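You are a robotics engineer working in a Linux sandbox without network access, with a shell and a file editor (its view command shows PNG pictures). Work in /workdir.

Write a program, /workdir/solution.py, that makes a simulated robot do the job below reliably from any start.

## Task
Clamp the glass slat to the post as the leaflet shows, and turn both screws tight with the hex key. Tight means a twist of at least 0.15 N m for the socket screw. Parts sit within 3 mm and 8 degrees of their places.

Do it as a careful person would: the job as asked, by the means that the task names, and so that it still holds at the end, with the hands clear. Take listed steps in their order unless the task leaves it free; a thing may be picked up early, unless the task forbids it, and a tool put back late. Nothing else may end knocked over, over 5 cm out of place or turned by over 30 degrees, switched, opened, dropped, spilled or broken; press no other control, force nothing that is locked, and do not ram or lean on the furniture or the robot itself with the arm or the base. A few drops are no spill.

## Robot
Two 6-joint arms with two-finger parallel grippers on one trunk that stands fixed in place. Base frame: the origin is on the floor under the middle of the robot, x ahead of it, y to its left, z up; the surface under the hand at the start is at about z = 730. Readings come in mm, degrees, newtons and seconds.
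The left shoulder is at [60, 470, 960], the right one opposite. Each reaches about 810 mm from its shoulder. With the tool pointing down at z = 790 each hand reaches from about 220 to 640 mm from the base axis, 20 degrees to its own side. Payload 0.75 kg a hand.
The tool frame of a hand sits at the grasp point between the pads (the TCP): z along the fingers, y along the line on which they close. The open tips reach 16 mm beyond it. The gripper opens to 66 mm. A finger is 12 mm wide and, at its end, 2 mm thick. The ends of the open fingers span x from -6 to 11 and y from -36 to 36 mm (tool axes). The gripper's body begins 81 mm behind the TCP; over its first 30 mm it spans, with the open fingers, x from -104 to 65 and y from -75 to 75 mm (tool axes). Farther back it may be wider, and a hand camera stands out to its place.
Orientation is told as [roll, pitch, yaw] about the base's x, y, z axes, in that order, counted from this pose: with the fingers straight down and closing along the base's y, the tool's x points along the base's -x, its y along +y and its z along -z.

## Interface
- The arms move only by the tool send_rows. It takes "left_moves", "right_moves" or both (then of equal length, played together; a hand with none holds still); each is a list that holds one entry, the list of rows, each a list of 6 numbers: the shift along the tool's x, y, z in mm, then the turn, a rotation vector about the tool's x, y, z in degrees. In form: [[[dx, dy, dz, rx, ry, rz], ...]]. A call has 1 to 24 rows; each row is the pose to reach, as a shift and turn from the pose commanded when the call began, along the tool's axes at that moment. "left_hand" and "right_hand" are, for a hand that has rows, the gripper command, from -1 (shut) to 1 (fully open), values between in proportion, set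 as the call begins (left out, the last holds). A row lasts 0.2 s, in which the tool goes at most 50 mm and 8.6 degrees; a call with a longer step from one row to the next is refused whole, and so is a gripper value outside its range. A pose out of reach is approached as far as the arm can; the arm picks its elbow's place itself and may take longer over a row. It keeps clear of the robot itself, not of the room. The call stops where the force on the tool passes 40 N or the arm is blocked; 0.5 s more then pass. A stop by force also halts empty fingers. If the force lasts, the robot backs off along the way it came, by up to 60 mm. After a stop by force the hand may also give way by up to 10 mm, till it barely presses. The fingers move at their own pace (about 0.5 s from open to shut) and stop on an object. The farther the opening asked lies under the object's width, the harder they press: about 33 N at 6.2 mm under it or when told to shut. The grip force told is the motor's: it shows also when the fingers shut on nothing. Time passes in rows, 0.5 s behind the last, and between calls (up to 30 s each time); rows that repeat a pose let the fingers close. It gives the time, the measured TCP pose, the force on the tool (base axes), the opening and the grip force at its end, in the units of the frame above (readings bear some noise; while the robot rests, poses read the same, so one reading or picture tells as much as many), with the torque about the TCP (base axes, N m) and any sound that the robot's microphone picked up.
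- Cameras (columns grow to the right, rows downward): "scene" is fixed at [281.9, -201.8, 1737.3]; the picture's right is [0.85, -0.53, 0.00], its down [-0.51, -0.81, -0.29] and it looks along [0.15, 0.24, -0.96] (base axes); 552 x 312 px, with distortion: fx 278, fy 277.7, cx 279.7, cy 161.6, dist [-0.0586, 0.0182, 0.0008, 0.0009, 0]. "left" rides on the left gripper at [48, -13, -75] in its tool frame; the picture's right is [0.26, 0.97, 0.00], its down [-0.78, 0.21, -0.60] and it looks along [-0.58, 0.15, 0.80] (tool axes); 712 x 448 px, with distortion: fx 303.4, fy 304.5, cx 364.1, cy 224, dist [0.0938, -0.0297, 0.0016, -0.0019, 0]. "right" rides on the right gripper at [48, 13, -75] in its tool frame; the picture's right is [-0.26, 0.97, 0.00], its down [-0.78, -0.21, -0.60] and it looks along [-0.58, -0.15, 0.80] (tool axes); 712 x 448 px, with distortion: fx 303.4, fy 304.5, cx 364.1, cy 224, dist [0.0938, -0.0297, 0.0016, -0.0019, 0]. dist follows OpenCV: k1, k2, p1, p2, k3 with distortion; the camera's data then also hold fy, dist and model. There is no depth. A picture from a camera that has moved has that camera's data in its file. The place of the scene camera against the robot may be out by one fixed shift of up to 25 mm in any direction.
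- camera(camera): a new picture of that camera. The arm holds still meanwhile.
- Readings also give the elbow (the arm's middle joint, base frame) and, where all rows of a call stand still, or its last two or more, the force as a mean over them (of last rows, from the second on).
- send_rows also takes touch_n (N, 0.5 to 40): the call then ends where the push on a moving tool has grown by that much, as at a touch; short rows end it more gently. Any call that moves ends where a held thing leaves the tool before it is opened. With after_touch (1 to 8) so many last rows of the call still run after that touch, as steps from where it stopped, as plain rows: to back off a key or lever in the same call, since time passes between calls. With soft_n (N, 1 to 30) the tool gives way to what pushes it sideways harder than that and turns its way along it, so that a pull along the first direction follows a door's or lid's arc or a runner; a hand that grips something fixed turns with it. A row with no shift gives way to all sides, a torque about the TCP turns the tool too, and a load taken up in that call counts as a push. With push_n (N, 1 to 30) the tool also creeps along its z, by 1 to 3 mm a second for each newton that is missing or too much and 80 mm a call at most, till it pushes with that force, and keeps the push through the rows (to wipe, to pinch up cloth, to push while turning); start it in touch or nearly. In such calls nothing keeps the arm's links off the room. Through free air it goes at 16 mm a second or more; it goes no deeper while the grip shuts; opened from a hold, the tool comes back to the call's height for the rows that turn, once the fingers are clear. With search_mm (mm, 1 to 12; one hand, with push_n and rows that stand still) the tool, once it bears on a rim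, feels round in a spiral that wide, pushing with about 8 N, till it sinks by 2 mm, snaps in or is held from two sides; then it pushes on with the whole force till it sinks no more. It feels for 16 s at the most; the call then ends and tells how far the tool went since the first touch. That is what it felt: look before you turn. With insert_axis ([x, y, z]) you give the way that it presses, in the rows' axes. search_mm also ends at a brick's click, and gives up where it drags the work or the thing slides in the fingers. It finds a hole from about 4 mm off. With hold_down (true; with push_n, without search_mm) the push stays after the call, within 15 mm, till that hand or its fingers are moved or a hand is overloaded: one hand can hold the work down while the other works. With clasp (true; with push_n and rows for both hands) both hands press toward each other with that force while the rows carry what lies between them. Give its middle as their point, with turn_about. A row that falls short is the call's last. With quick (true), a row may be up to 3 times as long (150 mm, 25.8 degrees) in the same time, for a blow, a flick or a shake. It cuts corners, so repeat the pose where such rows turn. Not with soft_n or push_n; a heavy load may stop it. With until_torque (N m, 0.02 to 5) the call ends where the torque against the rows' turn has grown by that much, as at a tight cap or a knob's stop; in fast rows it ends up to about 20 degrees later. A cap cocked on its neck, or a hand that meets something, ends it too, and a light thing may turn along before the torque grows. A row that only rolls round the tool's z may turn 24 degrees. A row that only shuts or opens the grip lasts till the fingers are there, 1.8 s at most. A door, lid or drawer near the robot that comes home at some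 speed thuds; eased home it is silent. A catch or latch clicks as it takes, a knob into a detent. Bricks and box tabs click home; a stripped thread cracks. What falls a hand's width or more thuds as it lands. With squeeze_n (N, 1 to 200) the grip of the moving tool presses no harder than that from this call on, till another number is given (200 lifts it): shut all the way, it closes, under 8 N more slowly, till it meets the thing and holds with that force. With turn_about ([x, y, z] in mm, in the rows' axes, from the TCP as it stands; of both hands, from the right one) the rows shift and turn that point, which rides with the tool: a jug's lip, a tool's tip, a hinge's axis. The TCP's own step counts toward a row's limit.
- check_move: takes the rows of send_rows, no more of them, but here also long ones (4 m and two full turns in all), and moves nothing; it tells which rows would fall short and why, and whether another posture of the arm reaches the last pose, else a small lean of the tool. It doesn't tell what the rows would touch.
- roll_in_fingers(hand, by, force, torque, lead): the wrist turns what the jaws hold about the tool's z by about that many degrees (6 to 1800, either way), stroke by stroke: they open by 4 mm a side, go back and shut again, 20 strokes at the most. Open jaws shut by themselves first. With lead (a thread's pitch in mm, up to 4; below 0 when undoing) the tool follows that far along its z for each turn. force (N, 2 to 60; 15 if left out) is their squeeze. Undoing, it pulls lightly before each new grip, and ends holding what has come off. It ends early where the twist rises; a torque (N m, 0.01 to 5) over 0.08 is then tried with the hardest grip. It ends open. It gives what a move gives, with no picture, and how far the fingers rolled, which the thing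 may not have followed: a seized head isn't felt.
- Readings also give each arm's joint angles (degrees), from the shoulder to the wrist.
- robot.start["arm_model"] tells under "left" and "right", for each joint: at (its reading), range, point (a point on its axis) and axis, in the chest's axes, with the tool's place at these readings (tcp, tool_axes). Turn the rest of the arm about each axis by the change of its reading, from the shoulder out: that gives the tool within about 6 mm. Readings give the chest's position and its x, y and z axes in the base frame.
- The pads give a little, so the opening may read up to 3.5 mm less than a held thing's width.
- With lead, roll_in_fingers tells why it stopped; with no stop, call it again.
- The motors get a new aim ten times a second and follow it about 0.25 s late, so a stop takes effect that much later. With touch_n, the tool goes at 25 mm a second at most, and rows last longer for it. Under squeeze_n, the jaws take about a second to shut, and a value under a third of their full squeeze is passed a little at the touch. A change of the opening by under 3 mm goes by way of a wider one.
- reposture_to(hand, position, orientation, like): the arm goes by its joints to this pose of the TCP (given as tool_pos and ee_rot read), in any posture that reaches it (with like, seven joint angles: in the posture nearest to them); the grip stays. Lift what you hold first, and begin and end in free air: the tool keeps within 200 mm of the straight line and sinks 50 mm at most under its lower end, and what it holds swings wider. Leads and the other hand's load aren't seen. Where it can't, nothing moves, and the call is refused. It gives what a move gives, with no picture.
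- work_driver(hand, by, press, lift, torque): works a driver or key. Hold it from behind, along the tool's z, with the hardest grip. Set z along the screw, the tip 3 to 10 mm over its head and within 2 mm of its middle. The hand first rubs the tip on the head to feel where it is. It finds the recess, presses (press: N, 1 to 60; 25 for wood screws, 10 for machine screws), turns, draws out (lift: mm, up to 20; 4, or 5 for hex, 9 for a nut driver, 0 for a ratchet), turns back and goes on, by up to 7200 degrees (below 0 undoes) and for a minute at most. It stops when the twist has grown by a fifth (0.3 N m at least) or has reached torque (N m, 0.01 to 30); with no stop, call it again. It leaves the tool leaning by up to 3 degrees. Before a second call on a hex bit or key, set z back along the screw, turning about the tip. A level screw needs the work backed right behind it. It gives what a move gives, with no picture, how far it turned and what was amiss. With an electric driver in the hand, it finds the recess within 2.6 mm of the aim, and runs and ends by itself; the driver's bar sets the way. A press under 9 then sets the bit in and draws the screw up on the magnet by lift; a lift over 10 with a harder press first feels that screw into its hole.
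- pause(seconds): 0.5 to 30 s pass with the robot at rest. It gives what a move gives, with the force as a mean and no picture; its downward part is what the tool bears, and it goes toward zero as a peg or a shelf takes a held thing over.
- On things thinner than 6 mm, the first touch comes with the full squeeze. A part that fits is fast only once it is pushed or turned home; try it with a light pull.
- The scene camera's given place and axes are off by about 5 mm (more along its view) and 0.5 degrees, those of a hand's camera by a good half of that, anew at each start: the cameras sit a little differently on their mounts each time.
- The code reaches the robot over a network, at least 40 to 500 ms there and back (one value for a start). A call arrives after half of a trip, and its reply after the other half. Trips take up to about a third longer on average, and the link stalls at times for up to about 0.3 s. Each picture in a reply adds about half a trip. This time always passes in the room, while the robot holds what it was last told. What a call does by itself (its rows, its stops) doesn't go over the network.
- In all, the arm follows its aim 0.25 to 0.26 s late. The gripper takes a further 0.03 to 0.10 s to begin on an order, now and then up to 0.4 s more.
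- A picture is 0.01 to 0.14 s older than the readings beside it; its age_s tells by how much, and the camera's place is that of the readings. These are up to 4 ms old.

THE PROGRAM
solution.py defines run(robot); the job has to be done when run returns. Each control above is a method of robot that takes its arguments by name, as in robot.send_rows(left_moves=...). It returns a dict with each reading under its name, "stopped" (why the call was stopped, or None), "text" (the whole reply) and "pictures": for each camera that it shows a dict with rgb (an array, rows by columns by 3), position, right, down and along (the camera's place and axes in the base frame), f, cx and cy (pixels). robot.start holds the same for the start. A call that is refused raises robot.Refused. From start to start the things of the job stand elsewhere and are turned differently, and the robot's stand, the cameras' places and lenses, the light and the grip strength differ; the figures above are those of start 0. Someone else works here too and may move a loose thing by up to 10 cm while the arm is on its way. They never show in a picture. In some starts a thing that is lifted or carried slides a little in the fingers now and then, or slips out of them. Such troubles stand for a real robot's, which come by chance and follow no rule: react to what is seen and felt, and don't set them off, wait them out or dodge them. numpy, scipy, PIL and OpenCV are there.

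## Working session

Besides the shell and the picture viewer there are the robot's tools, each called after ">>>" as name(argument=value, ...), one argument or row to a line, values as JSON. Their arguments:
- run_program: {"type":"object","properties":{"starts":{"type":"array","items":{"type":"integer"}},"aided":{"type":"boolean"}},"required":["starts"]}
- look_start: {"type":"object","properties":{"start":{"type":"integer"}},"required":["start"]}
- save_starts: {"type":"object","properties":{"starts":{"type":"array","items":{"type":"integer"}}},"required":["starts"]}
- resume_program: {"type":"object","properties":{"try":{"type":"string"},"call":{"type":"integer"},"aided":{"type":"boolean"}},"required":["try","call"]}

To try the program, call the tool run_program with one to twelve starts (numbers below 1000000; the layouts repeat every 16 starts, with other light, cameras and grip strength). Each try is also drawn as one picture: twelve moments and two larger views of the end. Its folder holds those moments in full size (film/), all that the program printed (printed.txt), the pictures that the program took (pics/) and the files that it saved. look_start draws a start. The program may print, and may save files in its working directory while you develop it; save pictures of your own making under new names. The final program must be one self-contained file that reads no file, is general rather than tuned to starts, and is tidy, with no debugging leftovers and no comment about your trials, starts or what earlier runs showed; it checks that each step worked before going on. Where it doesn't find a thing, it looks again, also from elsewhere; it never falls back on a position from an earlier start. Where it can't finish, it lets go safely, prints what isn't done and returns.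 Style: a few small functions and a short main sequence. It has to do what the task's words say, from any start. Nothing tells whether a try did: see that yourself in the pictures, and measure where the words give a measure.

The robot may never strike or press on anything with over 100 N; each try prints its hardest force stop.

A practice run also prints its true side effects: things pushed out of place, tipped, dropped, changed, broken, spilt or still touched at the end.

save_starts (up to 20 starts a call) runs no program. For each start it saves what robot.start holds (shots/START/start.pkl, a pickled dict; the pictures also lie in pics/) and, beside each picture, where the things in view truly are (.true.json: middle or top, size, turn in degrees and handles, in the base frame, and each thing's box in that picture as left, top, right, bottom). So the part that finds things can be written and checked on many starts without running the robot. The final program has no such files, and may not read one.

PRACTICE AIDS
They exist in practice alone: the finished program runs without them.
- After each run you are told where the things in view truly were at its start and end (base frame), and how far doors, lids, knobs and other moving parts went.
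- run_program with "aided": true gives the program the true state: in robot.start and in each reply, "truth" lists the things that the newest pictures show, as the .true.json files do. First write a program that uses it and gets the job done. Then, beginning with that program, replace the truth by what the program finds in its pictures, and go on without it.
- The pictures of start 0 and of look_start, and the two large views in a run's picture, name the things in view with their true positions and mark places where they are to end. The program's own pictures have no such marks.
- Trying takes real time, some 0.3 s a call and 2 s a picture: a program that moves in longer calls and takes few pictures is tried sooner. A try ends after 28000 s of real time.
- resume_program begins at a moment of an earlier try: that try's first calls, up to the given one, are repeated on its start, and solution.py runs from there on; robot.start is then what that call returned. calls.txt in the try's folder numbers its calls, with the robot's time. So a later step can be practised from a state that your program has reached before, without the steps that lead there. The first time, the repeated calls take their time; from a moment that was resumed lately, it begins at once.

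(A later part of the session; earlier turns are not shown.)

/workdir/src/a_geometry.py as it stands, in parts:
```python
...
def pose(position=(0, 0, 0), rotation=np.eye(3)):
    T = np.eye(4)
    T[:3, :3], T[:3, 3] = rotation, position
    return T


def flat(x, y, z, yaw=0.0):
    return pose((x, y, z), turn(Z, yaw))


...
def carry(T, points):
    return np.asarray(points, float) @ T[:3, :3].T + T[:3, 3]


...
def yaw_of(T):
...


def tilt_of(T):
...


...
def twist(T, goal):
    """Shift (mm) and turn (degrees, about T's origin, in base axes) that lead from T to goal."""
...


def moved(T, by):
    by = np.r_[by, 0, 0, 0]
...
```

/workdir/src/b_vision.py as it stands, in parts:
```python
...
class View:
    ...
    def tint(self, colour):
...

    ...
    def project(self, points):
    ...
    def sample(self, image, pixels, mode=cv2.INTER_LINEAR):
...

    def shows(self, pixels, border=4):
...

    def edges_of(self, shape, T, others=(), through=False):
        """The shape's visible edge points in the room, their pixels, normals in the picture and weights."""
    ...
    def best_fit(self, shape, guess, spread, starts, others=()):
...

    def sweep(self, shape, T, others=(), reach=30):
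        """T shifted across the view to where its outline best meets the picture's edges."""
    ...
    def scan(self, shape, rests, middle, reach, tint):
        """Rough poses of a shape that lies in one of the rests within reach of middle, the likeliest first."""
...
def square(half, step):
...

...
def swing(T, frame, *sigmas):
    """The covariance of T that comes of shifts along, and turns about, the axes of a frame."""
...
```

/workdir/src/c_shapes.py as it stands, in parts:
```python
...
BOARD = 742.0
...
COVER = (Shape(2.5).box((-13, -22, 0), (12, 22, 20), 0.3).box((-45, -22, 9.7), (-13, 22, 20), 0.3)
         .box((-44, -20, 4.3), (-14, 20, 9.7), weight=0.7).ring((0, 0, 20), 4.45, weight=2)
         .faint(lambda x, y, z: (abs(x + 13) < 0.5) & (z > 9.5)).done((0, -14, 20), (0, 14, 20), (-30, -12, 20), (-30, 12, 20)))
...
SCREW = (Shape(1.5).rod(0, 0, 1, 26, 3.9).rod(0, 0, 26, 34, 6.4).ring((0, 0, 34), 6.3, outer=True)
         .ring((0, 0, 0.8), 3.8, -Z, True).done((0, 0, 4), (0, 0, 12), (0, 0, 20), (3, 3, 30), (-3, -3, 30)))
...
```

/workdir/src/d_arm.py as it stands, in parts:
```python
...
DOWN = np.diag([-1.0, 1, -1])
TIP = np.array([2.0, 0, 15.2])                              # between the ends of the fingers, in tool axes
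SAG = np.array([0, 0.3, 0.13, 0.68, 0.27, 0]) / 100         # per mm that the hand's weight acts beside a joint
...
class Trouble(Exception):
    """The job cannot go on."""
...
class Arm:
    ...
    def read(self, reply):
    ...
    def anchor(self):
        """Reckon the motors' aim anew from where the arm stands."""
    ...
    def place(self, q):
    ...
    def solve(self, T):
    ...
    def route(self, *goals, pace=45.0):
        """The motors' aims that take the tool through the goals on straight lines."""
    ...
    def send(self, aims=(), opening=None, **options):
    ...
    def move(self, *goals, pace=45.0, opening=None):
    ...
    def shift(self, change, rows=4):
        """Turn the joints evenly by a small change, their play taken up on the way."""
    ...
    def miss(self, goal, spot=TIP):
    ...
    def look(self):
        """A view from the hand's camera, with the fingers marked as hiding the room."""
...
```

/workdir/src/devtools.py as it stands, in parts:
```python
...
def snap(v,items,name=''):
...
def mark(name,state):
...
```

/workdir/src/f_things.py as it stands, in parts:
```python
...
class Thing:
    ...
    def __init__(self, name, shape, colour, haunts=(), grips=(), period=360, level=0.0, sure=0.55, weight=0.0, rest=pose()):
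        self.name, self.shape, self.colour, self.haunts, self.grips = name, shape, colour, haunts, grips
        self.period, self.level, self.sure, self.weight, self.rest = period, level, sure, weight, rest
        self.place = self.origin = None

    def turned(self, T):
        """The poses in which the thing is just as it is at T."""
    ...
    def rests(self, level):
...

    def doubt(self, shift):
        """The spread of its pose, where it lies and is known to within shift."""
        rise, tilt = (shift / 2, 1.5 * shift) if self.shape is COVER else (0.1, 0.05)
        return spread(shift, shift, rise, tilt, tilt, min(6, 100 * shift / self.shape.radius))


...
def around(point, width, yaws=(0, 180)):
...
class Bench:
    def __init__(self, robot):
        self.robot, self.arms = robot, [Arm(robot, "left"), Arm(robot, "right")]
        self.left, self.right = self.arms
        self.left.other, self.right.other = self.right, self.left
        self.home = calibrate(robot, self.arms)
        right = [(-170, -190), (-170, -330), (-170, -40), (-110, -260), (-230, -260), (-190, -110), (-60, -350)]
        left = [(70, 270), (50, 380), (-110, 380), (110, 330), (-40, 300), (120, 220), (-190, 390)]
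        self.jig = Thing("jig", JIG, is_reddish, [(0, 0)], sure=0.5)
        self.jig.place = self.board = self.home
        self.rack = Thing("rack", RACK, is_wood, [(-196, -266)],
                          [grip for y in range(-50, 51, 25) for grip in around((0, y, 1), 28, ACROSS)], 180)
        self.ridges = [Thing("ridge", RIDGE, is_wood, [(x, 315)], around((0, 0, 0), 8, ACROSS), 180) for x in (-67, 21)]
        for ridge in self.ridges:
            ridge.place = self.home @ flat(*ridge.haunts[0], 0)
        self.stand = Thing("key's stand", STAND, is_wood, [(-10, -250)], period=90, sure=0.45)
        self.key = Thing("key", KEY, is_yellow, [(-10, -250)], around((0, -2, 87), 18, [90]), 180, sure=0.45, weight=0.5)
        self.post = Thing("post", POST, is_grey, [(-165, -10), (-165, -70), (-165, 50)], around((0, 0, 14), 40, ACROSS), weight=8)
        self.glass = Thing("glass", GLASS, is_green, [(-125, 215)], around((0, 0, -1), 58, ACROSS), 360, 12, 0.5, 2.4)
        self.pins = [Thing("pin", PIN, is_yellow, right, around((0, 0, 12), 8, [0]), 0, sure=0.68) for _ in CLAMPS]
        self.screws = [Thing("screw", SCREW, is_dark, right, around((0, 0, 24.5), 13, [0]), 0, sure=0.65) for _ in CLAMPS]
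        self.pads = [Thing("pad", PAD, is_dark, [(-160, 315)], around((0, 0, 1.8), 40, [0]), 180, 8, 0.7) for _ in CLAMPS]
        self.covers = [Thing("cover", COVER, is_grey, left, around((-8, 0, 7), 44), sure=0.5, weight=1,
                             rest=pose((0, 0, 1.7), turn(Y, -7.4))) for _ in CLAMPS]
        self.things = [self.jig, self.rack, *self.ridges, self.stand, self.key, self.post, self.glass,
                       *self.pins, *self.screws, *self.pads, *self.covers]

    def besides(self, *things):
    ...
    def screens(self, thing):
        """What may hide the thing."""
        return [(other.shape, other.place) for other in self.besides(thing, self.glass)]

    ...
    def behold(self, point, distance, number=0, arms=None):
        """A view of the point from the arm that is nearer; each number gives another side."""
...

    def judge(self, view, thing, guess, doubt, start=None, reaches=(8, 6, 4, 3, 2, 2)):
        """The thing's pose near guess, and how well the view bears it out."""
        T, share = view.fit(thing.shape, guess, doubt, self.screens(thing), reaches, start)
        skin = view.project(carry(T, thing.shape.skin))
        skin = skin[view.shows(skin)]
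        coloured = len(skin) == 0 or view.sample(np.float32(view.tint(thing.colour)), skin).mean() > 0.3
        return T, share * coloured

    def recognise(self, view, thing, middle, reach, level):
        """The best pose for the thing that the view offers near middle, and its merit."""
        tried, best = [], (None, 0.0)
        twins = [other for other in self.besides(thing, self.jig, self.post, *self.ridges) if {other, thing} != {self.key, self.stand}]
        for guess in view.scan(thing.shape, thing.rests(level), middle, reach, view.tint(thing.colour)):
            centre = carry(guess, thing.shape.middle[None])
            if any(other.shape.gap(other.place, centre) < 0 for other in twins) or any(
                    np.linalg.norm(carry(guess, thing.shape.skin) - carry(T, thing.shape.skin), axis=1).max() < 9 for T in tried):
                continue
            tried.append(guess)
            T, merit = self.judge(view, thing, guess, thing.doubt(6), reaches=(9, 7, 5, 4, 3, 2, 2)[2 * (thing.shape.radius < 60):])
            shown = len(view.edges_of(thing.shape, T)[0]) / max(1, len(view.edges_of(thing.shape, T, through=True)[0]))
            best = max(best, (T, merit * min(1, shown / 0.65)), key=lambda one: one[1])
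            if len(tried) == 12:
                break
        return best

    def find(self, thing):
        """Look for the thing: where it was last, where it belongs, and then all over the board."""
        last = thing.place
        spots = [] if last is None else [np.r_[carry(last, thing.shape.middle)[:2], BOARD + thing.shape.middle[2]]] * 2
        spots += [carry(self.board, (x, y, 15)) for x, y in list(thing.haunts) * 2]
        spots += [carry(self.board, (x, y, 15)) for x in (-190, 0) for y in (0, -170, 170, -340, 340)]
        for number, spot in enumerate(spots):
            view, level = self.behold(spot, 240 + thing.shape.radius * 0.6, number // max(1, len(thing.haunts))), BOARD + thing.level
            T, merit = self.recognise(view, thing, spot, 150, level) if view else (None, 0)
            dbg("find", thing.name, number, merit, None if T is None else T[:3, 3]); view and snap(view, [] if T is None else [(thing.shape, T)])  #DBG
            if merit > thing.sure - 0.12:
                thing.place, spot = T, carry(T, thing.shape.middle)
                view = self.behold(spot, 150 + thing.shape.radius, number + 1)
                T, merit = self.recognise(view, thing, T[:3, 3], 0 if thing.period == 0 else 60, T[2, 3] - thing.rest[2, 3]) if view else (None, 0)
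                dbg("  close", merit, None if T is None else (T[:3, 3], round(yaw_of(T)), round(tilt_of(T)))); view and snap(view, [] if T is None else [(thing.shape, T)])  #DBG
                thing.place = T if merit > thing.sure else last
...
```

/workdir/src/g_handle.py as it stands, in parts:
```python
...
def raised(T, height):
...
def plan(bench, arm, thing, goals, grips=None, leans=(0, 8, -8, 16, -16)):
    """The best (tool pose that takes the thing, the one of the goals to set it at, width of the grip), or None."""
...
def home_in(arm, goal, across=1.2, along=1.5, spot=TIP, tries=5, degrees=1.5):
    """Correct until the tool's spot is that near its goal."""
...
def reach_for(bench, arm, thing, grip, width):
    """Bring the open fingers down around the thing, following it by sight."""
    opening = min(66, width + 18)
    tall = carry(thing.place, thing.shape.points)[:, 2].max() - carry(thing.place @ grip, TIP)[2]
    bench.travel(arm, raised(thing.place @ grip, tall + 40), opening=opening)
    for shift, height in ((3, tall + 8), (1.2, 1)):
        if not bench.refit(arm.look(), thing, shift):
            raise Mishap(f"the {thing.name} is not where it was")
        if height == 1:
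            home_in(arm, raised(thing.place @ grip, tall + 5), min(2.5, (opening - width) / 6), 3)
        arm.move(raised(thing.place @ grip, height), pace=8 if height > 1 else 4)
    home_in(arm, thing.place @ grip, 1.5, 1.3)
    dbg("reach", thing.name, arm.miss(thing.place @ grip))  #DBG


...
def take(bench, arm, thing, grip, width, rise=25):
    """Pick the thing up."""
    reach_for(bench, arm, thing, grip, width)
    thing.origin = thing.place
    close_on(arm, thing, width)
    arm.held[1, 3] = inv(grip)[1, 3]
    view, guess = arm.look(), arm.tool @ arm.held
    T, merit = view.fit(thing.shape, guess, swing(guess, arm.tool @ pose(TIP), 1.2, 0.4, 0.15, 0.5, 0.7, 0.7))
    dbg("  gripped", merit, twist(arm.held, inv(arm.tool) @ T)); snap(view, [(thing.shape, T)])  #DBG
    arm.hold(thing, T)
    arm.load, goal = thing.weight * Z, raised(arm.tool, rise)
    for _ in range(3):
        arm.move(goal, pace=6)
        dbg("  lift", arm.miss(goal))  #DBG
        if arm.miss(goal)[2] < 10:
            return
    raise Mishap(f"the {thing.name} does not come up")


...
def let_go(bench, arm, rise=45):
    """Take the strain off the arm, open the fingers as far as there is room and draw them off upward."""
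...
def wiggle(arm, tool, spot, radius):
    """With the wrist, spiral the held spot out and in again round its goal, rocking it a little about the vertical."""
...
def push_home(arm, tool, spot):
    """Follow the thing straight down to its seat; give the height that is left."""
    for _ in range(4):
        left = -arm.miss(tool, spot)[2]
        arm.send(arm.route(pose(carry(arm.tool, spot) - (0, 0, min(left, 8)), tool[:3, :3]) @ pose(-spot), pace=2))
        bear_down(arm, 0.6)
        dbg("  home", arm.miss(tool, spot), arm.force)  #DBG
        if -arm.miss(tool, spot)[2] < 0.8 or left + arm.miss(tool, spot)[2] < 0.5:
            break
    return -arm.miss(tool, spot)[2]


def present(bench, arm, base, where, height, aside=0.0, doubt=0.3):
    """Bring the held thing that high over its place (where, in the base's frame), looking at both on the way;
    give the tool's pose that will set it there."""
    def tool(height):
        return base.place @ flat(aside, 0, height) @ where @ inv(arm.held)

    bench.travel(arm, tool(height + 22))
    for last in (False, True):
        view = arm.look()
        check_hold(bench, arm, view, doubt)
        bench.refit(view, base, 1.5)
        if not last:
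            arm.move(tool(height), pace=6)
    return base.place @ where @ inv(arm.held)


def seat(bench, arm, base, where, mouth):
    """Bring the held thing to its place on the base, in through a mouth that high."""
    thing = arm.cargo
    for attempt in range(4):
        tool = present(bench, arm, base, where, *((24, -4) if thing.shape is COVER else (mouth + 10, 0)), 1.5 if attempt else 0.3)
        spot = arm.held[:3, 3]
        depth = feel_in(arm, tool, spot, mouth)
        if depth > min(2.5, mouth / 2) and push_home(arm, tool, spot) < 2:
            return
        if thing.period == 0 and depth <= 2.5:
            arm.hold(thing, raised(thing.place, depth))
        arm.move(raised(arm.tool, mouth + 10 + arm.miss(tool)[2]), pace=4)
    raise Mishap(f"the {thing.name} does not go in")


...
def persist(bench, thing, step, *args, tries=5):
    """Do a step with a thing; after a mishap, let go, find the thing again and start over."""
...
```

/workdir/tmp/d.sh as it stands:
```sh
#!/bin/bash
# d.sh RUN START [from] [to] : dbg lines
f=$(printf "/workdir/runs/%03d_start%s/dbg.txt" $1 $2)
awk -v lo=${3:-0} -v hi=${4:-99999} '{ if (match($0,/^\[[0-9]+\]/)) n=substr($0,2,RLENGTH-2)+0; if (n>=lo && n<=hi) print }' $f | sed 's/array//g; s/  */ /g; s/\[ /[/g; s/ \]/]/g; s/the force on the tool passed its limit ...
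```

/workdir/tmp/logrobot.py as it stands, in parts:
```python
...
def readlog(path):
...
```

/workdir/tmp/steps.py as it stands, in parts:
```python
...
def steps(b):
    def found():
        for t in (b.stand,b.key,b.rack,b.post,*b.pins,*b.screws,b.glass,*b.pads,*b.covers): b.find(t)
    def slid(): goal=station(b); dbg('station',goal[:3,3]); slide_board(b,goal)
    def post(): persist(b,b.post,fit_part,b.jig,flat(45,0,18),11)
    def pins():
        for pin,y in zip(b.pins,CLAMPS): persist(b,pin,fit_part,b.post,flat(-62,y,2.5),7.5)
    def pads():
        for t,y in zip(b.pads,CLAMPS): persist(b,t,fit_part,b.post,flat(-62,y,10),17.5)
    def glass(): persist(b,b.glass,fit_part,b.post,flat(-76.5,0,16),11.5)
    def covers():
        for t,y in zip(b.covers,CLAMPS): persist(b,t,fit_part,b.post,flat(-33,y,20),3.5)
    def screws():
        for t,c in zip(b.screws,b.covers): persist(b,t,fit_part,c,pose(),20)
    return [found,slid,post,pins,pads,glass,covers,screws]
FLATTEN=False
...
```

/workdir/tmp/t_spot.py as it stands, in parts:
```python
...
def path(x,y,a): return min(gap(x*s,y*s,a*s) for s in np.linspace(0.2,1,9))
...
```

>>> resume_program(
  try="033_start0",
  call=308,
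  aided=true,
)

```text
start 0: the program ran to its end; ended at 823 s after 171 calls; force stops 0; side effects: none; picture: runs/034_start0/film.png
truly, at the start (base frame, mm): clamp post middle [352.0, 10.0, 762.0], turned -90.0 degrees; glass slat middle [408.0, 225.0, 758.0], turned 0.0 degrees; safety pin middle [373.0, -194.0, 754.0], turned 137.0 degrees; rubber pad middle [338.0, 325.0, 753.0], turned -90.0 degrees; clamp cover middle [495.0, 374.0, 751.0], turned 139.0 degrees; safety pin middle [298.0, -214.0, 754.0], turned 16.0 degrees; rubber pad middle [408.0, 325.0, 753.0], turned -90.0 degrees; clamp cover middle [405.0, 393.0, 751.0], turned -45.0 degrees; socket screw middle [412.0, -358.0, 759.0], turned 58.0 degrees; socket screw middle [420.0, -183.0, 759.0], turned -8.0 degrees; hex key middle [523.0, -240.0, 796.0], turned -90.0 degrees; cream job board middle [463.0, 10.0, 758.0], turned -90.0 degrees; clamping jig middle [533.0, 10.0, 759.0], turned -90.0 degrees
truly, at the end (base frame, mm): clamp post middle [525.0, 338.0, 780.0], turned -90.0 degrees; glass slat middle [475.0, 337.0, 780.0], turned -90.0 degrees; clamp cover middle [503.0, 398.0, 790.0], turned -90.0 degrees; clamp cover middle [500.0, 278.0, 790.0], turned -90.0 degrees; clamping jig middle [509.0, 337.0, 759.0], turned -90.0 degrees; cloth middle [552.0, -561.0, 741.0]; cream job board middle [439.0, 338.0, 758.0], turned -90.0 degrees
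```

```bash
cd /workdir; W=200 tmp/d.sh 34 0 | grep -v "  off\|  open\|  width\|  lift"
```

```text
[311] refit cover 0.71 [1.5 -6.1 -0.1 -1.2 1.1 0.4]
[313] refit cover 0.7 [0.09 0.07 0.08 0.16 -1.16 -0.09]
[318] reach cover [0.86 -0.53 -0.17 0.13 0.2 -0.23]
[320] width 43.5 44
[321] gripped 0.46 [-1.41 -0.1 -0.06 -0.08 -0.02 0.4]
[322] lift [-1.02 -0.93 -2.55 -0.21 0.23 -0.15]
[325] hold cover 0.21 0.49 43.5 [-0.35 -0.02 1.87 -0.03 -5.74 0.31]
[325] refit post 0.4 [-0.51 -0.02 -0.02 0. -0. -0.21]
[327] hold cover 0.55 0.55 43.5 [0.15 -0.05 -0.01 -0.1 -0.1 0.14]
[327] refit post 0.42 [-0.03 -0.13 -0. 0. -0. -0.09]
[331] hover [1.76 -0.83 2.5 -0.19 -0.32 -0.29]
[332] feel 2.2 [1.1 -0.12 1.01 0.02 -0.34 0.1] [-1.6 0.1 6.1]
[333] feel 3.2 [1.67 -2.11 4.48 -0.18 -0.43 -0.28] [-1.2 -0.3 3.]
[335] home [1.42 -2.46 1.31 0.04 0.46 -0.06] [-4.4 1.3 3.8]
[337] open 65.3 [2.3 0.5 1.] [510.34 282.67 803.77]
[338] off [-0.27 -1.12 -1.43 -0.17 0.53 -0.02]
[339] refit post 0.44 [0.65 0.51 0.01 0. -0. 0.43]
[339] refit cover 0.62 [-1.03 2.2 0.14 -2.04 -0.12 1.39]
[339] fitted cover [-2.14 1.94 0.14 -2.05 -0.13 0.96]
[341] refit cover 0.65 [0.86 -4.05 0.27 2.04 1.54 -0.06]
[343] refit cover 0.63 [-0.21 0.19 -0.03 0.42 -0.22 0.27]
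[346] reach cover [1.2 -0.67 0.81 -0.13 -0.27 -0.47]
[348] width 43.3 44
[349] gripped 0.67 [0.83 -0.13 -0.01 0.02 -0.46 0.29]
[350] lift [0.38 0.49 -0.35 0.05 -0.37 -0.11]
[353] hold cover 0.62 0.62 43.3 [-0.41 0.09 -0. 0.16 0.07 -0.43]
[353] refit post 0.41 [-0.25 -0.74 0. 0. -0. 0.15]
[355] hold cover 0.66 0.66 43.3 [-0.03 0.07 -0.06 0.06 -0.04 -0.03]
[355] refit post 0.42 [0.02 -0.06 -0. -0. -0. 0.22]
[358] hover [-0.39 -0.19 -1.07 0.31 0.25 -0.15]
[359] feel 2.2 [0.75 -0.24 -0.25 0.2 -0.45 -0.03] [-7.3 0.4 5.6]
[360] feel 3.2 [-0.99 0.18 0.7 0.5 -0.25 -0.21] [2. -1. 9.7]
[361] feel 4.4 [1.46 -2.04 1.12 0.39 -0.96 0.] [-6.5 1.1 4.2]
[362] feel 0 [-0.5 1.23 2.52 1.09 -0.38 0.04] [-5. -0.4 3.1]
[364] home [-0.18 0.98 0.82 0.43 0.34 0.15] [6.1 -0.4 11.1]
[366] open 65.3 [8. -1.5 8.3] [511.3 402.9 796.38]
[367] off [-2.06 -0.56 -1.31 -0.06 0.4 0.17]
[368] refit post 0.4 [0.22 0.44 0.01 0. -0. -0.31]
[368] refit cover 0.58 [1.03 -0.85 -0.23 -0.53 -0.96 -0.66]
[368] fitted cover [0.48 -1.46 -0.23 -0.53 -0.96 -0.35]
[368] MARK covers
[370] refit screw 0.73 [2.3 -4.38 -0. -0. 0. 0.09]
[372] refit screw 0.76 [0.13 0.15 -0. -0. 0. -0.3]
[374] reach screw [0.19 -0.68 0.84 -0.1 0.04 -0.3]
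[376] width 11.5 13
[377] gripped 0.72 [-0.55 0.17 -0. -0.02 -0.46 -0.01]
[378] lift [0.73 0.28 -0.59 -0.34 -0.24 0.32]
[381] hold screw 0.73 0.73 11.5 [-0.05 -0.02 0.01 -0.04 -0.3 0.]
[381] refit cover 0.74 [-0.31 -0.31 -0.5 0.33 -1.97 -0.12]
[383] hold screw 0.57 0.57 11.5 [0.04 0.04 0.01 -0.14 -0.13 -0.]
[383] refit cover 0.66 [0.8 0.28 0.16 0.51 0.9 0.24]
[387] hover [1.43 -1.29 1.63 -0.27 -0.56 0.19]
[388] feel 2.2 [3.58 -0.68 6.37 -0.39 -1.05 0.5] [-1.6 0.8 2.]
[390] home [4.16 -0.41 -0.16 0.13 -0.35 -0.31] [-0.3 -0.2 2.8]
[392] open 37.5 [1.2 -0.1 0.6] [510.41 283.23 816.51]
[393] off [-1.64 0.72 0.03 0.12 -0.03 0.05]
[394] refit cover 0.67 [-1.43 -0.44 0.27 0.35 0.09 -1.34]
[394] refit screw 0.27 [-0.44 0.24 -0. -0. -0. -0.14]
[394] NOT SEEN
[394] fitted screw [1.43 0.44 -0.27 -0.35 -0.09 1.34]
[396] refit screw 0.45 [1.32 -1.44 0. 0. 0. -0.16]
[398] refit screw 0.37 [-0.13 -0.14 0. 0. -0. -0.28]
[403] reach screw [-0.44 -0.09 -0.43 -0.04 0.04 0.01]
[405] width 11.1 13
[406] gripped 0.43 [-0.6 -0.22 -0. 0.04 0. 0.02]
[407] lift [-4.32 4.18 -5.88 0.59 0.81 -0.35]
[410] hold screw 0.51 0.51 10.3 [-0. -0.11 0.01 0.07 0.01 0.01]
[410] refit cover 0.7 [0.41 -0.42 0.01 -0.67 -2.34 -0.18]
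[412] hold screw 0.43 0.43 10.3 [-0.04 -0.06 -0. 0.02 0.01 0.01]
[412] refit cover 0.56 [0.98 0.19 -0.65 0.36 -1.57 -0.45]
[415] hover [0.21 0.09 -0.53 -0.06 0.07 0.09]
[416] feel 2.2 [0.92 -1.32 0.45 -0.26 -0.33 0.14] [-3.6 0.2 6.]
[417] ! send_rows stopped in row 22 (left hand): the held thing left the tool; the commanded pose is now the measured one | 
[417] MISHAP stopped in row 22 (left hand): the held thing left the tool; the commanded pose is now the measured one
[419] open 26.3 [-0.1 -0.4 -0.6] [510.12 403.45 836.48]
[420] off [-3.08 0.56 -10.51 0.31 1.21 -0.07]
[422] find screw 0 0.3 [442.51 551.18 742.]
[424] find screw 1 0.29 [442.9 527.08 742.]
[426] find screw 2 0.14 [228.68 64.94 742.]
[428] find screw 3 0.14 [229.64 -28.15 742.]
[430] find screw 4 0.0 None
[432] find screw 5 0.0 None
[432] find screw 6 0 None
[434] find screw 7 0.15 [163.94 355.17 742.]
[437] find screw 8 0.0 None
[440] find screw 9 0.0 None
[442] find screw 10 0.0 None
[444] find screw 11 0.05 [159.14 436.95 742.]
[446] find screw 12 0.33 [514.48 251.78 742.]
[449] find screw 13 0.1 [132.9 150.89 742.]
[452] find screw 14 0.29 [230.17 248.23 742.]
[455] find screw 15 0.0 None
[458] find screw 16 0.32 [198.91 313. 742.]
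[460] find screw 17 0.41 [231.55 195.28 742.]
[462] find screw 18 0.3 [444.97 540.25 742.]
[464] find screw 19 0.08 [238.09 44.43 742.]
[466] find screw 20 0.43 [306.63 574.64 742.]
[468] find screw 21 0.33 [505.82 317.22 742.]
[470] find screw 22 0.4 [533.15 246.35 742.]
[472] find screw 23 0.48 [453.4 551.79 742.]
[475] find screw 24 0.0 None
[479] find screw 25 0.31 [585.93 809.29 742.]
[479] CRASH "/workdir/tmp/steps.py", line 48, in go orkdir/tmp/steps.py", line 17, in screws r/src/g_handle.py", line 221, in persist kdir/src/f_things.py", line 174, in find d_arm.Trouble: the screw 
[479] cpu 27.29
```

```bash
cd /workdir; python3 tmp/vs.py 34 0 0339,0368,0394,0396,0398,0406,0412h,0422 4 220 40 500 300; python3 tmp/lg.py 34 0 394 422 left screw cover | grep cam | cut -c1-330
```

```text
394 cam ('clamp cover', [503.0, 398.0, 790.0], -90.0, 0) ('clamp cover', [500.0, 278.0, 790.0], -90.0, 0) ('socket screw', [515.0, 278.0, 797.0], 24.0, 0)
396 cam ('clamp cover', [500.0, 278.0, 790.0], -90.0, 0) ('socket screw', [387.0, -30.0, 759.0], 58.0, 0)
398 cam ('clamp cover', [500.0, 278.0, 790.0], -90.0, 0) ('socket screw', [387.0, -30.0, 759.0], 58.0, 0)
406 cam ('clamp cover', [500.0, 278.0, 790.0], -90.0, 0) ('socket screw', [387.0, -31.0, 759.0], 58.0, 2)
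410 cam ('clamp cover', [503.0, 398.0, 790.0], -90.0, 0) ('clamp cover', [500.0, 278.0, 790.0], -90.0, 0) ('socket screw', [523.0, 402.0, 846.0], 117.0, 3) ('socket screw', [515.0, 278.0, 797.0], 24.0, 0)
412 cam ('clamp cover', [503.0, 398.0, 790.0], -90.0, 0) ('clamp cover', [500.0, 278.0, 790.0], -90.0, 0) ('socket screw', [522.0, 401.0, 827.0], 117.0, 5) ('socket screw', [515.0, 278.0, 797.0], 24.0, 0)
422 cam ('clamp cover', [503.0, 398.0, 790.0], -90.0, 0) ('clamp cover', [500.0, 278.0, 790.0], -90.0, 0) ('socket screw', [540.0, 388.0, 805.0], 73.0, 82) ('socket screw', [515.0, 278.0, 797.0], 24.0, 0)
```

View /workdir/tmp/a.png

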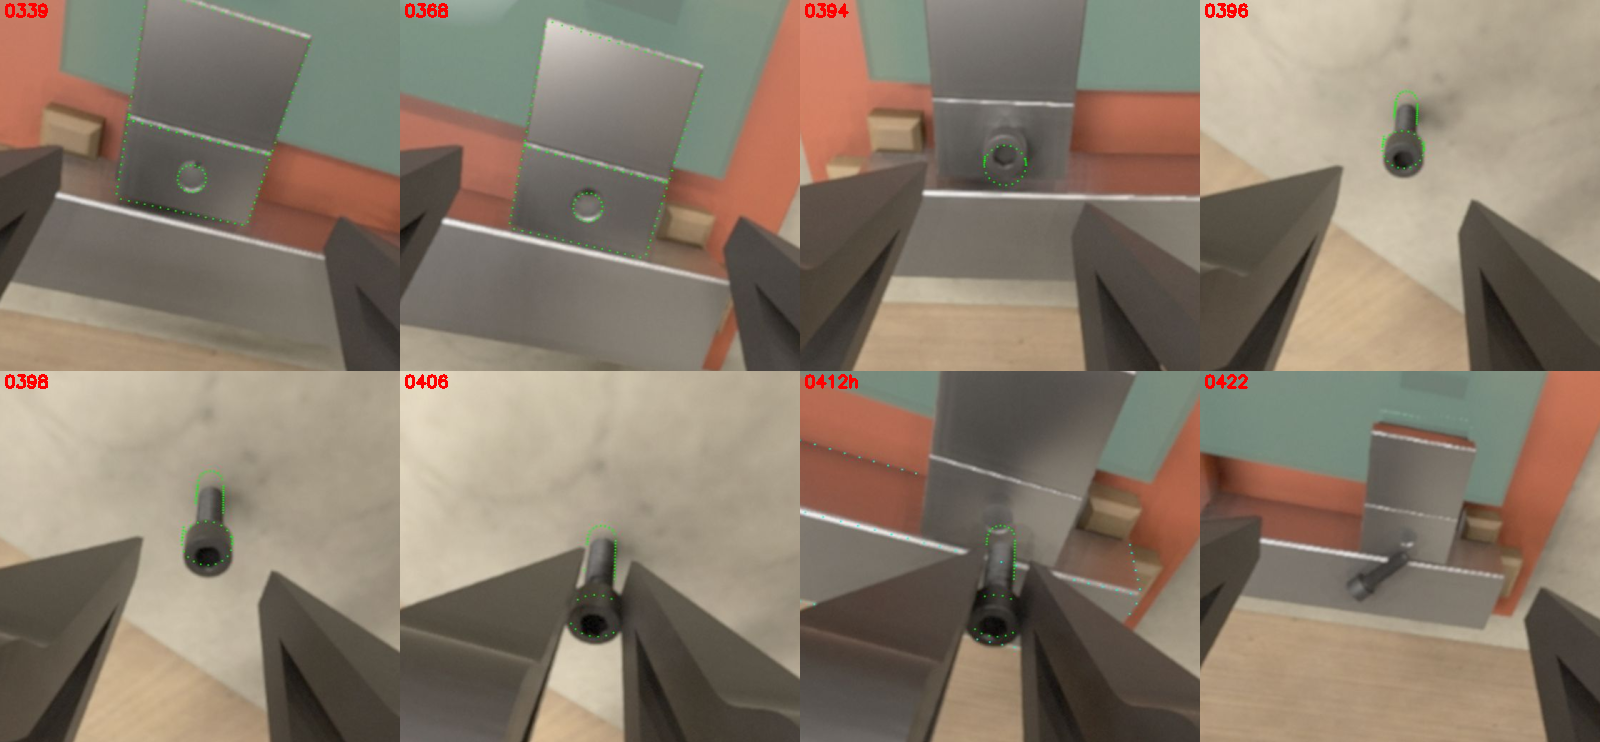

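```bash
cd /workdir; cat > tmp/tr.py <<'E'
import sys,glob; sys.path[:0]=['/workdir/tmp','/workdir/src']
from logrobot import readlog
# tr.py RUN start lo hi names : truth, printed only when it changes
d=glob.glob('/workdir/runs/%03d_start%s'%(int(sys.argv[1]),sys.argv[2]))[0]; lo,hi=int(sys.argv[3]),int(sys.argv[4]); names=sys.argv[5:]; seen=set()
for n,name,k,o in readlog(d+'/log.pk'):
    if lo<=n<=hi:
        new=[s for s in ('%s %s y%s t%s'%(t['name'].split()[-1],','.join('%g'%v for v in t['centre']),'%g'%t.get('yaw',0),'%g'%t.get('tilt',0)) for t in (o.get('truth') or []) if 'centre' in t and (not names or any(m in t['name'] for m in names))) if s not in seen]
        seen.update(new)
        if new: print(n,' | '.join(new))
E
python3 tmp/tr.py 33 0 180 308 post pin glass jig pad | cut -c1-300; python3 tmp/tr.py 34 0 308 395 post pin glass jig cover| cut -c1-300; python3 - <<'E'
import sys; sys.path[:0]=['/workdir/tmp','/workdir/src']
from logrobot import readlog
for n,name,k,o in readlog('runs/034_start0/log.pk'):
    if n==394: print([t for t in o['truth'] if 'cover' in t['name'] or 'post' in t['name'] or 'screw' in t['name']][:4])
E
```

```text
180 post 524,337,780 y-90 t0 | slat 384,552,758 y0 t0 | pin 352,132,782 y136 t0 | pad 314,653,753 y-90 t0 | pad 384,653,753 y-90 t0 | jig 509,337,759 y-90 t0
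181 pin 353,134,818 y136 t0
182 pin 491,275,795 y136 t1
184 pin 490,277,783 y137 t1
185 pin 492,273,785 y136 t2
186 pin 493,273,785 y136 t2
187 pin 491,276,785 y136 t1
188 pin 488,277,782 y136 t0
189 pin 490,276,779 y135 t3
190 post 524,338,780 y-90 t0 | pin 491,276,778 y135 t3
191 pin 490,276,777 y135 t3
192 pin 490,276,775 y135 t4
195 pin 491,276,775 y135 t0
199 pin 274,114,754 y16 t0
208 pin 274,114,755 y16 t0
211 pin 273,115,778 y16 t0
212 pin 273,114,820 y16 t0
213 pin 489,405,796 y47 t0
215 pin 491,397,786 y47 t0
216 pin 494,399,786 y47 t1
217 pin 492,400,786 y47 t0
218 pin 489,401,782 y47 t1
219 pin 490,401,782 y47 t1
221 pin 490,400,776 y49 t4
223 pin 490,400,776 y49 t5
226 pin 491,400,775 y49 t0
237 pad 384,652,753 y-91 t0
240 pad 385,652,777 y-91 t0
241 pad 386,652,827 y-91 t1
242 pad 465,368,826 y134 t1
243 pad 491,275,801 y89 t1
245 pad 489,277,793 y89 t1
246 pad 492,275,794 y89 t2
247 pad 493,274,791 y89 t1
248 pad 491,275,791 y89 t1
249 pin 491,276,776 y135 t1 | pad 490,275,788 y89 t1
250 pin 490,276,776 y124 t7 | pad 489,277,784 y89 t2
251 pin 491,276,776 y124 t4 | pad 490,277,784 y89 t2
252 pin 490,276,776 y124 t1 | pad 490,276,777 y89 t1
253 pin 490,276,775 y124 t1 | pad 490,276,774 y89 t1
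254 pad 490,277,773 y89 t1
255 pin 491,276,775 y124 t0 | pad 490,277,773 y89 t0
265 pad 314,654,753 y-90 t1
266 pad 315,653,753 y-90 t0
268 pad 316,654,778 y-90 t0
269 pad 317,656,827 y-90 t1
270 pad 487,400,801 y-90 t1
272 pad 496,398,794 y-90 t1
273 pad 492,400,791 y-90 t1
274 pad 489,401,786 y-90 t1 | pin 491,400,776 y49 t4
275 pad 490,400,783 y-90 t1 | pin 491,400,776 y48 t2
276 pad 490,400,782 y-90 t1 | pin 491,400,776 y48 t3
277 pad 490,400,775 y-90 t1 | pin 491,400,775 y50 t2
278 pad 490,400,773 y-90 t2 | pin 490,400,775 y51 t2
279 pin 490,400,776 y52 t2
280 pad 490,400,773 y-90 t0 | pin 491,400,775 y53 t0
294 slat 385,553,784 y0 t0
295 slat 386,554,841 y-1 t0
296 slat 474,336,799 y-90 t0
297 slat 474,335,799 y-91 t0
298 slat 476,339,792 y-90 t0
299 slat 481,338,796 y-90 t1
300 slat 476,338,792 y-90 t0
301 slat 476,338,794 y-90 t0
302 slat 473,338,786 y-90 t1
303 slat 475,338,781 y-90 t0
304 slat 474,338,780 y-90 t0
306 slat 475,338,780 y-90 t0
308 pin 490,276,776 y123 t8
308 post 524,338,780 y-90 t0 | slat 476,338,780 y-91 t0 | pin 491,276,775 y123 t0 | cover 382,720,751 y-45 t7 | jig 509,337,759 y-90 t0
311 cover 472,701,751 y139 t7
322 cover 383,721,779 y-45 t8
323 cover 383,720,834 y-44 t8
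324 cover 495,275,835 y-89 t5
325 pin 491,400,775 y55 t0
326 cover 500,277,814 y-90 t1
328 cover 504,274,797 y-89 t1
329 post 525,338,780 y-90 t0 | slat 477,337,780 y-91 t0 | pin 492,400,775 y55 t0 | cover 505,275,796 y-89 t1
330 cover 504,276,795 y-89 t1
331 cover 502,277,794 y-89 t1
332 cover 502,276,794 y-89 t1
333 cover 501,278,790 y-89 t1
334 cover 501,278,791 y-89 t1
335 cover 501,278,790 y-89 t0
337 cover 502,278,790 y-89 t0
348 cover 473,701,751 y139 t7
350 cover 472,701,776 y139 t7
351 cover 473,702,817 y139 t7
352 cover 498,399,838 y-90 t2
354 cover 498,399,809 y-90 t2
355 cover 498,400,808 y-90 t2
356 cover 506,398,797 y-91 t2
357 cover 503,399,791 y-91 t2
358 cover 504,399,796 y-90 t2
359 cover 502,399,794 y-90 t2
360 cover 504,399,793 y-90 t1
361 slat 475,338,780 y-90 t0 | cover 502,401,793 y-90 t4
362 slat 475,337,780 y-90 t0 | cover 504,398,792 y-90 t3
363 cover 503,398,790 y-90 t1
364 cover 503,398,790 y-90 t0
388 cover 501,278,790 y-90 t0
389 cover 500,278,790 y-90 t0
[{'name': 'clamp post', 'centre': [525.0, 338.0, 780.0], 'size': [230.0, 98.0, 40.0], 'yaw': -90.0, 'tilt': 0, 'foot_top_z': [760.0, 800.0]}, {'name': 'clamp cover', 'centre': [503.0, 398.0, 790.0], 'size': [44.0, 57.0, 20.0], 'yaw': -90.0, 'tilt': 0, 'foot_top_z': [780.0, 800.0]}, {'name': 'clamp cover', 'centre': [500.0, 278.0, 790.0], 'size': [44.0, 57.0, 20.0], 'yaw': -90.0, 'tilt': 0, 'foot_top_z': [780.0, 800.0]}, {'name': 'socket screw', 'centre': [515.0, 278.0, 797.0], 'size': [13.0, 13.0, 34.0], 'yaw': 24.0, 'tilt': 0, 'foot_top_z': [780.0, 814.0]}]
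```

View /workdir/runs/034_start0/film.png

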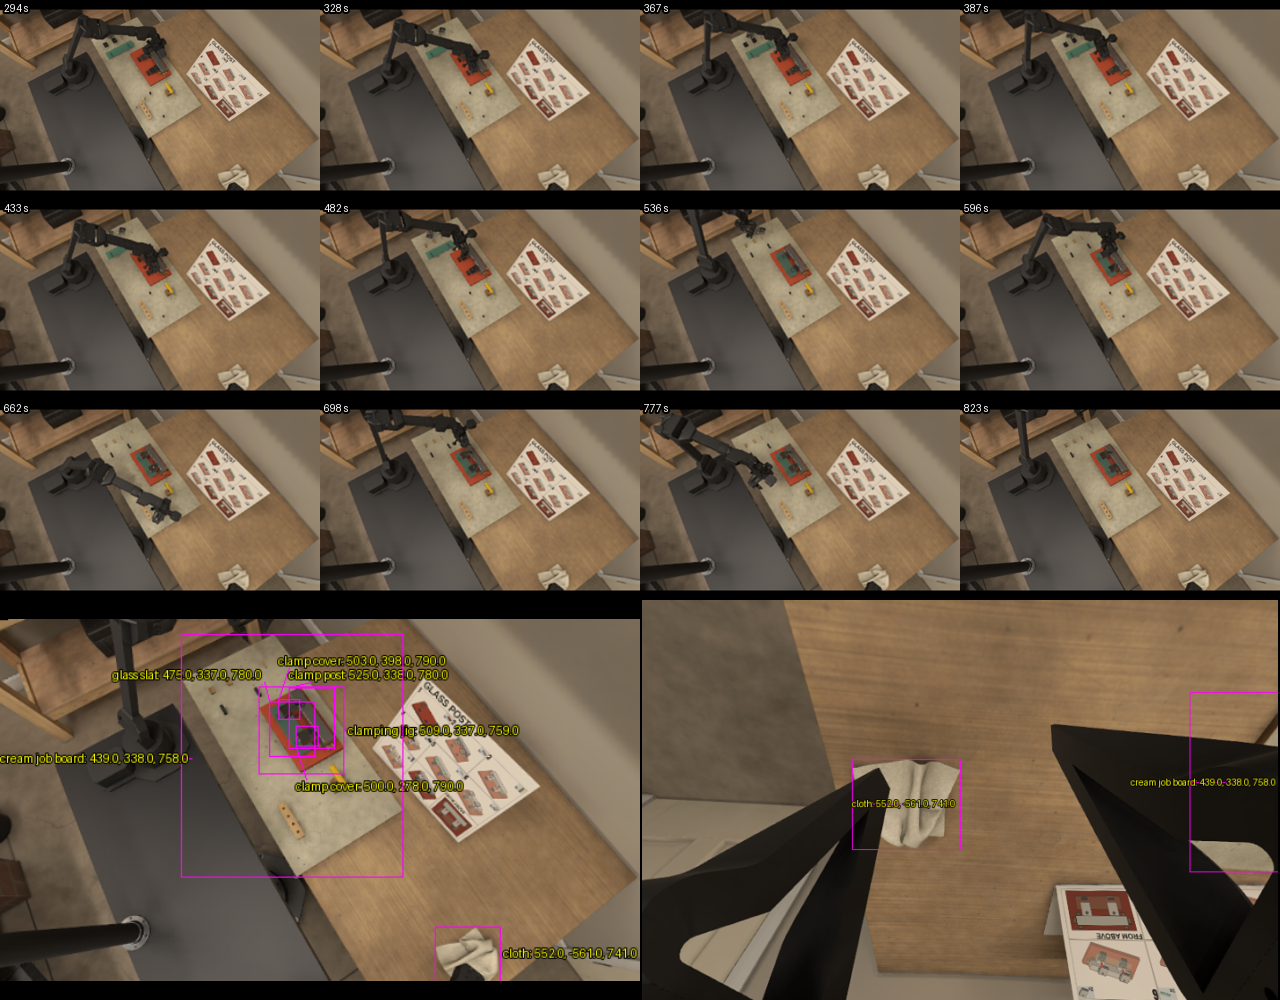

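```bash
cd /workdir; python3 tmp/vs.py 34 0 0353h,0381h 2 0 0 712 448 0.56
```

```text
(no output)
```

View /workdir/tmp/a.png

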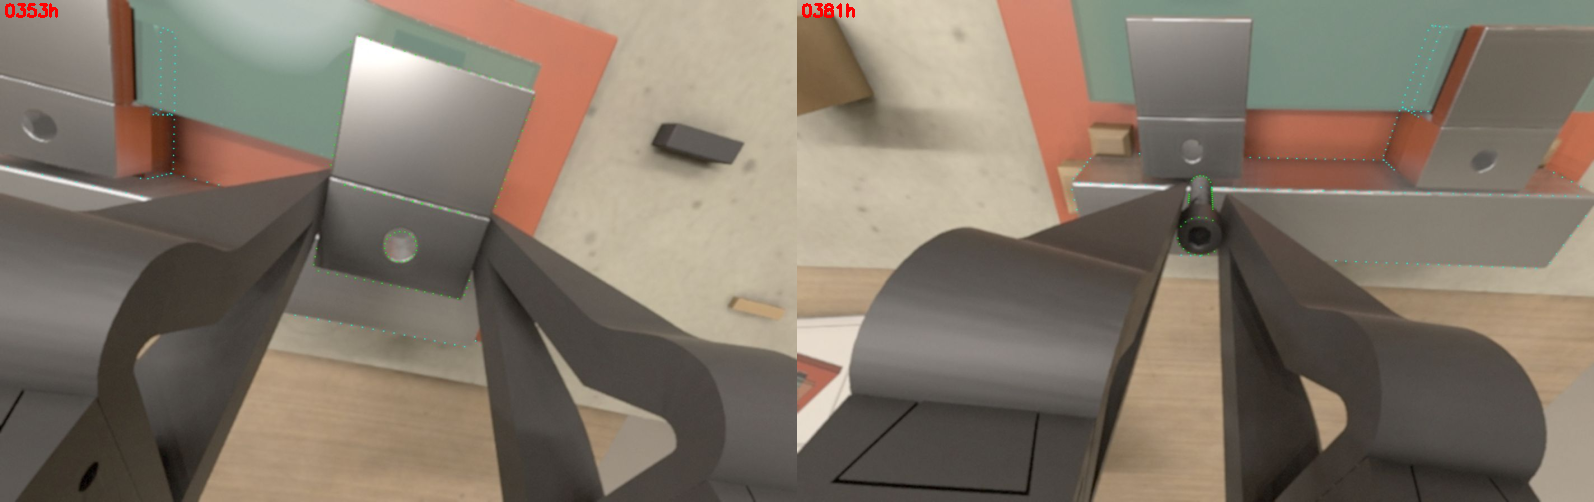

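```bash
cd /workdir; python3 - <<'E'
def sub(path,a,b,n=1):
    s=open(path).read(); assert a in s,(path,a); open(path,'w').write(s.replace(a,b) if n==0 else s.replace(a,b,n))
d='src/d_arm.py'; f='src/f_things.py'; g='src/g_handle.py'; h='src/h_job.py'
sub(d,'TIP = np.array([2.0, 0, 15.2])','TIP = np.array([3.2, 0, 15.2])')
sub(f,'around((0, -2, 87), 18, [90])','around((0, -TIP[0], 87), 18, [90])')
sub(f,'''    def doubt(self, shift):
        """The spread of its pose, where it lies and is known to within shift."""
        rise, tilt = (shift / 2, 1.5 * shift) if self.shape is COVER else (0.1, 0.05)
''','''    def doubt(self, shift, askew=False):
        """The spread of its pose, where it lies and is known to within shift."""
        rise, tilt = (4, 8) if askew else (0.1, 0.05)
''')
sub(f,'for other in self.besides(thing, self.glass)]','for other in self.besides(thing)]')
s=open(f).read(); a=s.index('    def judge(')
s=s[:a]+'''    def judge(self, view, thing, guess, doubt, start=None, reaches=(8, 6, 4, 3, 2, 2)):
        """The thing's pose near guess, and how well the view bears it out."""
        T, share = view.fit(thing.shape, guess, doubt, self.screens(thing), reaches, start)
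        skin = view.project(carry(T, thing.shape.skin))
        skin = skin[view.shows(skin)]
        coloured = len(skin) == 0 or view.sample(np.float32(view.tint(thing.colour)), skin).mean() > 0.3
        return T, share * coloured

    def locate(self, view, thing, guess, shift):
        """The same for a thing that lies as at guess but for about shift, tried from many starts."""
        doubt = thing.doubt(shift)
        starts = [moved(guess, offset) for offset in square(1.5 * shift + 1.5, 1.5 + thing.shape.radius / 50 + shift / 3)]
        starts.append(view.sweep(thing.shape, guess, self.screens(thing), 6 * shift))
        fits = [view.fit(thing.shape, guess, doubt, self.screens(thing), (5, 3, 2), start) for start in starts]
        start = max(fits, key=lambda fit: fit[1] - 0.01 * np.sum((fit[0] - guess)[:3, 3] ** 2) / shift ** 2)[0]
        return self.judge(view, thing, guess, doubt, start, (4, 3, 2, 2))

    def recognise(self, view, thing, middle, reach, levels):
        """The best pose for the thing that the view offers near middle, and its merit."""
        twins = [other for other in self.besides(thing, self.jig, self.post, *self.ridges) if {other, thing} != {self.key, self.stand}]
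        best, reaches = (None, 0.0), (9, 7, 5, 4, 3, 2, 2)[2 * (thing.shape.radius < 60):]
        for level in levels:
            tried = []
            for guess in view.scan(thing.shape, thing.rests(level), middle, reach, view.tint(thing.colour)):
                centre = carry(guess, thing.shape.middle[None])
                if any(other.shape.gap(other.place, centre) < 0 and abs(other.place[2, 3] - level) < 15 for other in twins) or any(
                        np.linalg.norm(carry(guess, thing.shape.skin) - carry(T, thing.shape.skin), axis=1).max() < 9 for T in tried):
                    continue
                tried.append(guess)
                for askew in (False, True)[:1 + thing.tips]:
                    T, merit = self.judge(view, thing, guess, thing.doubt(6, askew), reaches=reaches)
                    shown = len(view.edges_of(thing.shape, T)[0]) / max(1, len(view.edges_of(thing.shape, T, through=True)[0]))
                    best = max(best, (T, (merit - 0.08 * askew) * min(1, shown / 0.65)), key=lambda one: one[1])
                if len(tried) == 12:
                    break
        return best

    def find(self, thing):
        """Look for the thing: where it was last, where it belongs, and then all over the board."""
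        last, levels, spots = thing.place, [BOARD + thing.level], []
        if last is not None:
            levels = {BOARD + thing.level, BOARD, BOARD + 18, min(last[2, 3], BOARD + 42)}
            spots = [np.r_[carry(last, thing.shape.middle)[:2], BOARD + 15]] * 2
        spots += [carry(self.board, (x, y, 15)) for x, y in list(thing.haunts) * 2]
        spots += [carry(self.board, (x, y, 15)) for x in (-190, 0) for y in (0, -170, 170, -340, 340)]
        for number, spot in enumerate(spots):
            view = self.behold(spot, 240 + thing.shape.radius * 0.6, number // max(1, len(thing.haunts)))
            T, merit = self.recognise(view, thing, spot, 150, levels) if view else (None, 0)
            dbg("find", thing.name, number, merit, None if T is None else T[:3, 3]); view and snap(view, [] if T is None else [(thing.shape, T)])  #DBG
            if merit > thing.sure - 0.12:
                thing.place, spot = T, carry(T, thing.shape.middle)
                view = self.behold(spot, 150 + thing.shape.radius, number + 1)
                T, merit = self.recognise(view, thing, T[:3, 3], 0 if thing.period == 0 else 60, levels) if view else (None, 0)
                dbg("  close", merit, None if T is None else (T[:3, 3], round(yaw_of(T)), round(tilt_of(T)))); view and snap(view, [] if T is None else [(thing.shape, T)])  #DBG
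                thing.place = T if merit > thing.sure else last
                if merit > thing.sure:
                    return
        raise Trouble(f"the {thing.name} is not to be found")

    def refit(self, view, thing, shift, least=0.37):
        """Update the pose of a thing that should be within about shift of its place; tell whether it is."""
        T, merit = self.locate(view, thing, thing.place, shift)
        dbg("refit", thing.name, merit, twist(thing.place, T)[[0, 1, 5]]); snap(view, [(thing.shape, T, self.screens(thing))])  #DBG
        if merit > least:
            thing.place = T
        return merit > least
'''
s=s.replace("        self.place = self.origin = None\n","        self.place = self.origin = None\n        self.tips = shape is COVER\n")
open(f,'w').write(s)
sub(g,'if not bench.refit(arm.look(), thing, shift):','if not bench.refit(arm.look(), thing, shift, thing.sure - 0.15):')
sub(g,'''    view, guess = arm.look(), arm.tool @ arm.held
    T, merit = view.fit(thing.shape, guess, swing(guess, arm.tool @ pose(TIP), 1.2, 0.4, 0.15, 0.5, 0.7, 0.7))
''','''    guess, starts = arm.tool @ arm.held, [arm.tool @ pose((x, 0, 0)) @ arm.held for x in (0, -1.5, 1.5, -3, 3)]
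    view = arm.look()
    T, merit = view.best_fit(thing.shape, guess, swing(guess, arm.tool @ pose(TIP), 1.2, 0.4, 0.15, 0.5, 0.7, 0.7), starts)
''')
sub(g,'''        arm.send(arm.route(pose(carry(arm.tool, spot) - (0, 0, min(left, 8)), tool[:3, :3]) @ pose(-spot), pace=2))
''','''        arm.send(arm.route(raised(tool, max(0, left - 8)), pace=2))
''')
sub(g,'"""Follow the thing straight down to its seat;','"""Follow the thing down to its seat;')
sub(g,'bench.refit(view, base, 1.5)','bench.refit(view, base, 1)')
sub(h,'''    seat(bench, arm, base, where, mouth)
    let_go(bench, arm)
''','''    seat(bench, arm, base, where, mouth)
    if thing.shape is COVER:
        home_in(arm, base.place @ where @ inv(arm.held), 0.7, 3, arm.held[:3, 3], 4, 1)
        dbg("  trim", arm.miss(base.place @ where @ inv(arm.held), arm.held[:3, 3]))  #DBG
    if thing.shape is SCREW:
        tool, spot = bench.post.place @ flat(-33, 62 * np.sign((inv(bench.post.place) @ base.place)[1, 3]), 20, yaw_of(inv(bench.post.place) @ thing.place)) @ inv(arm.held), arm.held[:3, 3]
        dbg("  thread", arm.miss(tool, spot), arm.force)  #DBG
        for radius in (1.5, 2.5):
            wiggle(arm, tool, spot, radius)
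            dbg("  thread", arm.miss(tool, spot), arm.force)  #DBG
    let_go(bench, arm)
''')
open(h,'a').write('''

def turn_screw(bench, arm, screw):
    """Set the held key on the screw and turn it tight."""
    tops = [inv(bench.post.place) @ screw.place @ flat(0, 0, 34, yaw) for yaw in range(0, 360, 15)]
    where = min(tops, key=lambda top: abs(arm.solve(bench.post.place @ top @ inv(arm.held))[5]))
    tool, spot = present(bench, arm, bench.post, where, 10), arm.held[:3, 3]
    for _ in range(4):
        arm.move(raised(tool, 5), pace=3)
        home_in(arm, raised(tool, 5), 0.8, 1.5, spot, 5, 1)
        dbg("  key", arm.miss(tool, spot), arm.held[:3, 3], arm.held[:3, 2])  #DBG
        reply = bench.robot.work_driver(hand=arm.side, by=2600, press=10, lift=5, torque=0.25)
        arm.read(reply)
        arm.anchor()
        dbg("  driven", arm.miss(tool, spot), arm.force, arm.width, {k: v for k, v in reply.items() if not k.startswith(("left", "right", "chest", "truth", "text", "pictures"))})  #DBG
        break
    arm.move(raised(arm.tool, 25), pace=4)


def tighten(bench, key):
    """Turn both screws tight with the key, and put it back."""
    arm = bench.left
    way = plan(bench, arm, key, [bench.screws[0].place @ flat(0, 0, 34, yaw) for yaw in range(0, 360, 15)], leans=(0,))
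    if way is None:
        raise Trouble("no grip serves to take the key")
    key.place, grip, _, width = way
    take(bench, arm, key, grip, width, 60)
    mark("key", bench)  #DBG
    for screw in bench.screws:
        turn_screw(bench, arm, screw)
    seat(bench, arm, bench.stand, inv(bench.stand.place) @ key.origin, 45)
    let_go(bench, arm, 70)
''')
t='tmp/steps.py'
sub(t,"    return [found,slid,post,pins,pads,glass,covers,screws]","    def tight(): persist(b,b.key,tighten)\n    return [found,slid,post,pins,pads,glass,covers,screws,tight]")
E
python3 -c "import solution"
```

```text
(no output)
```

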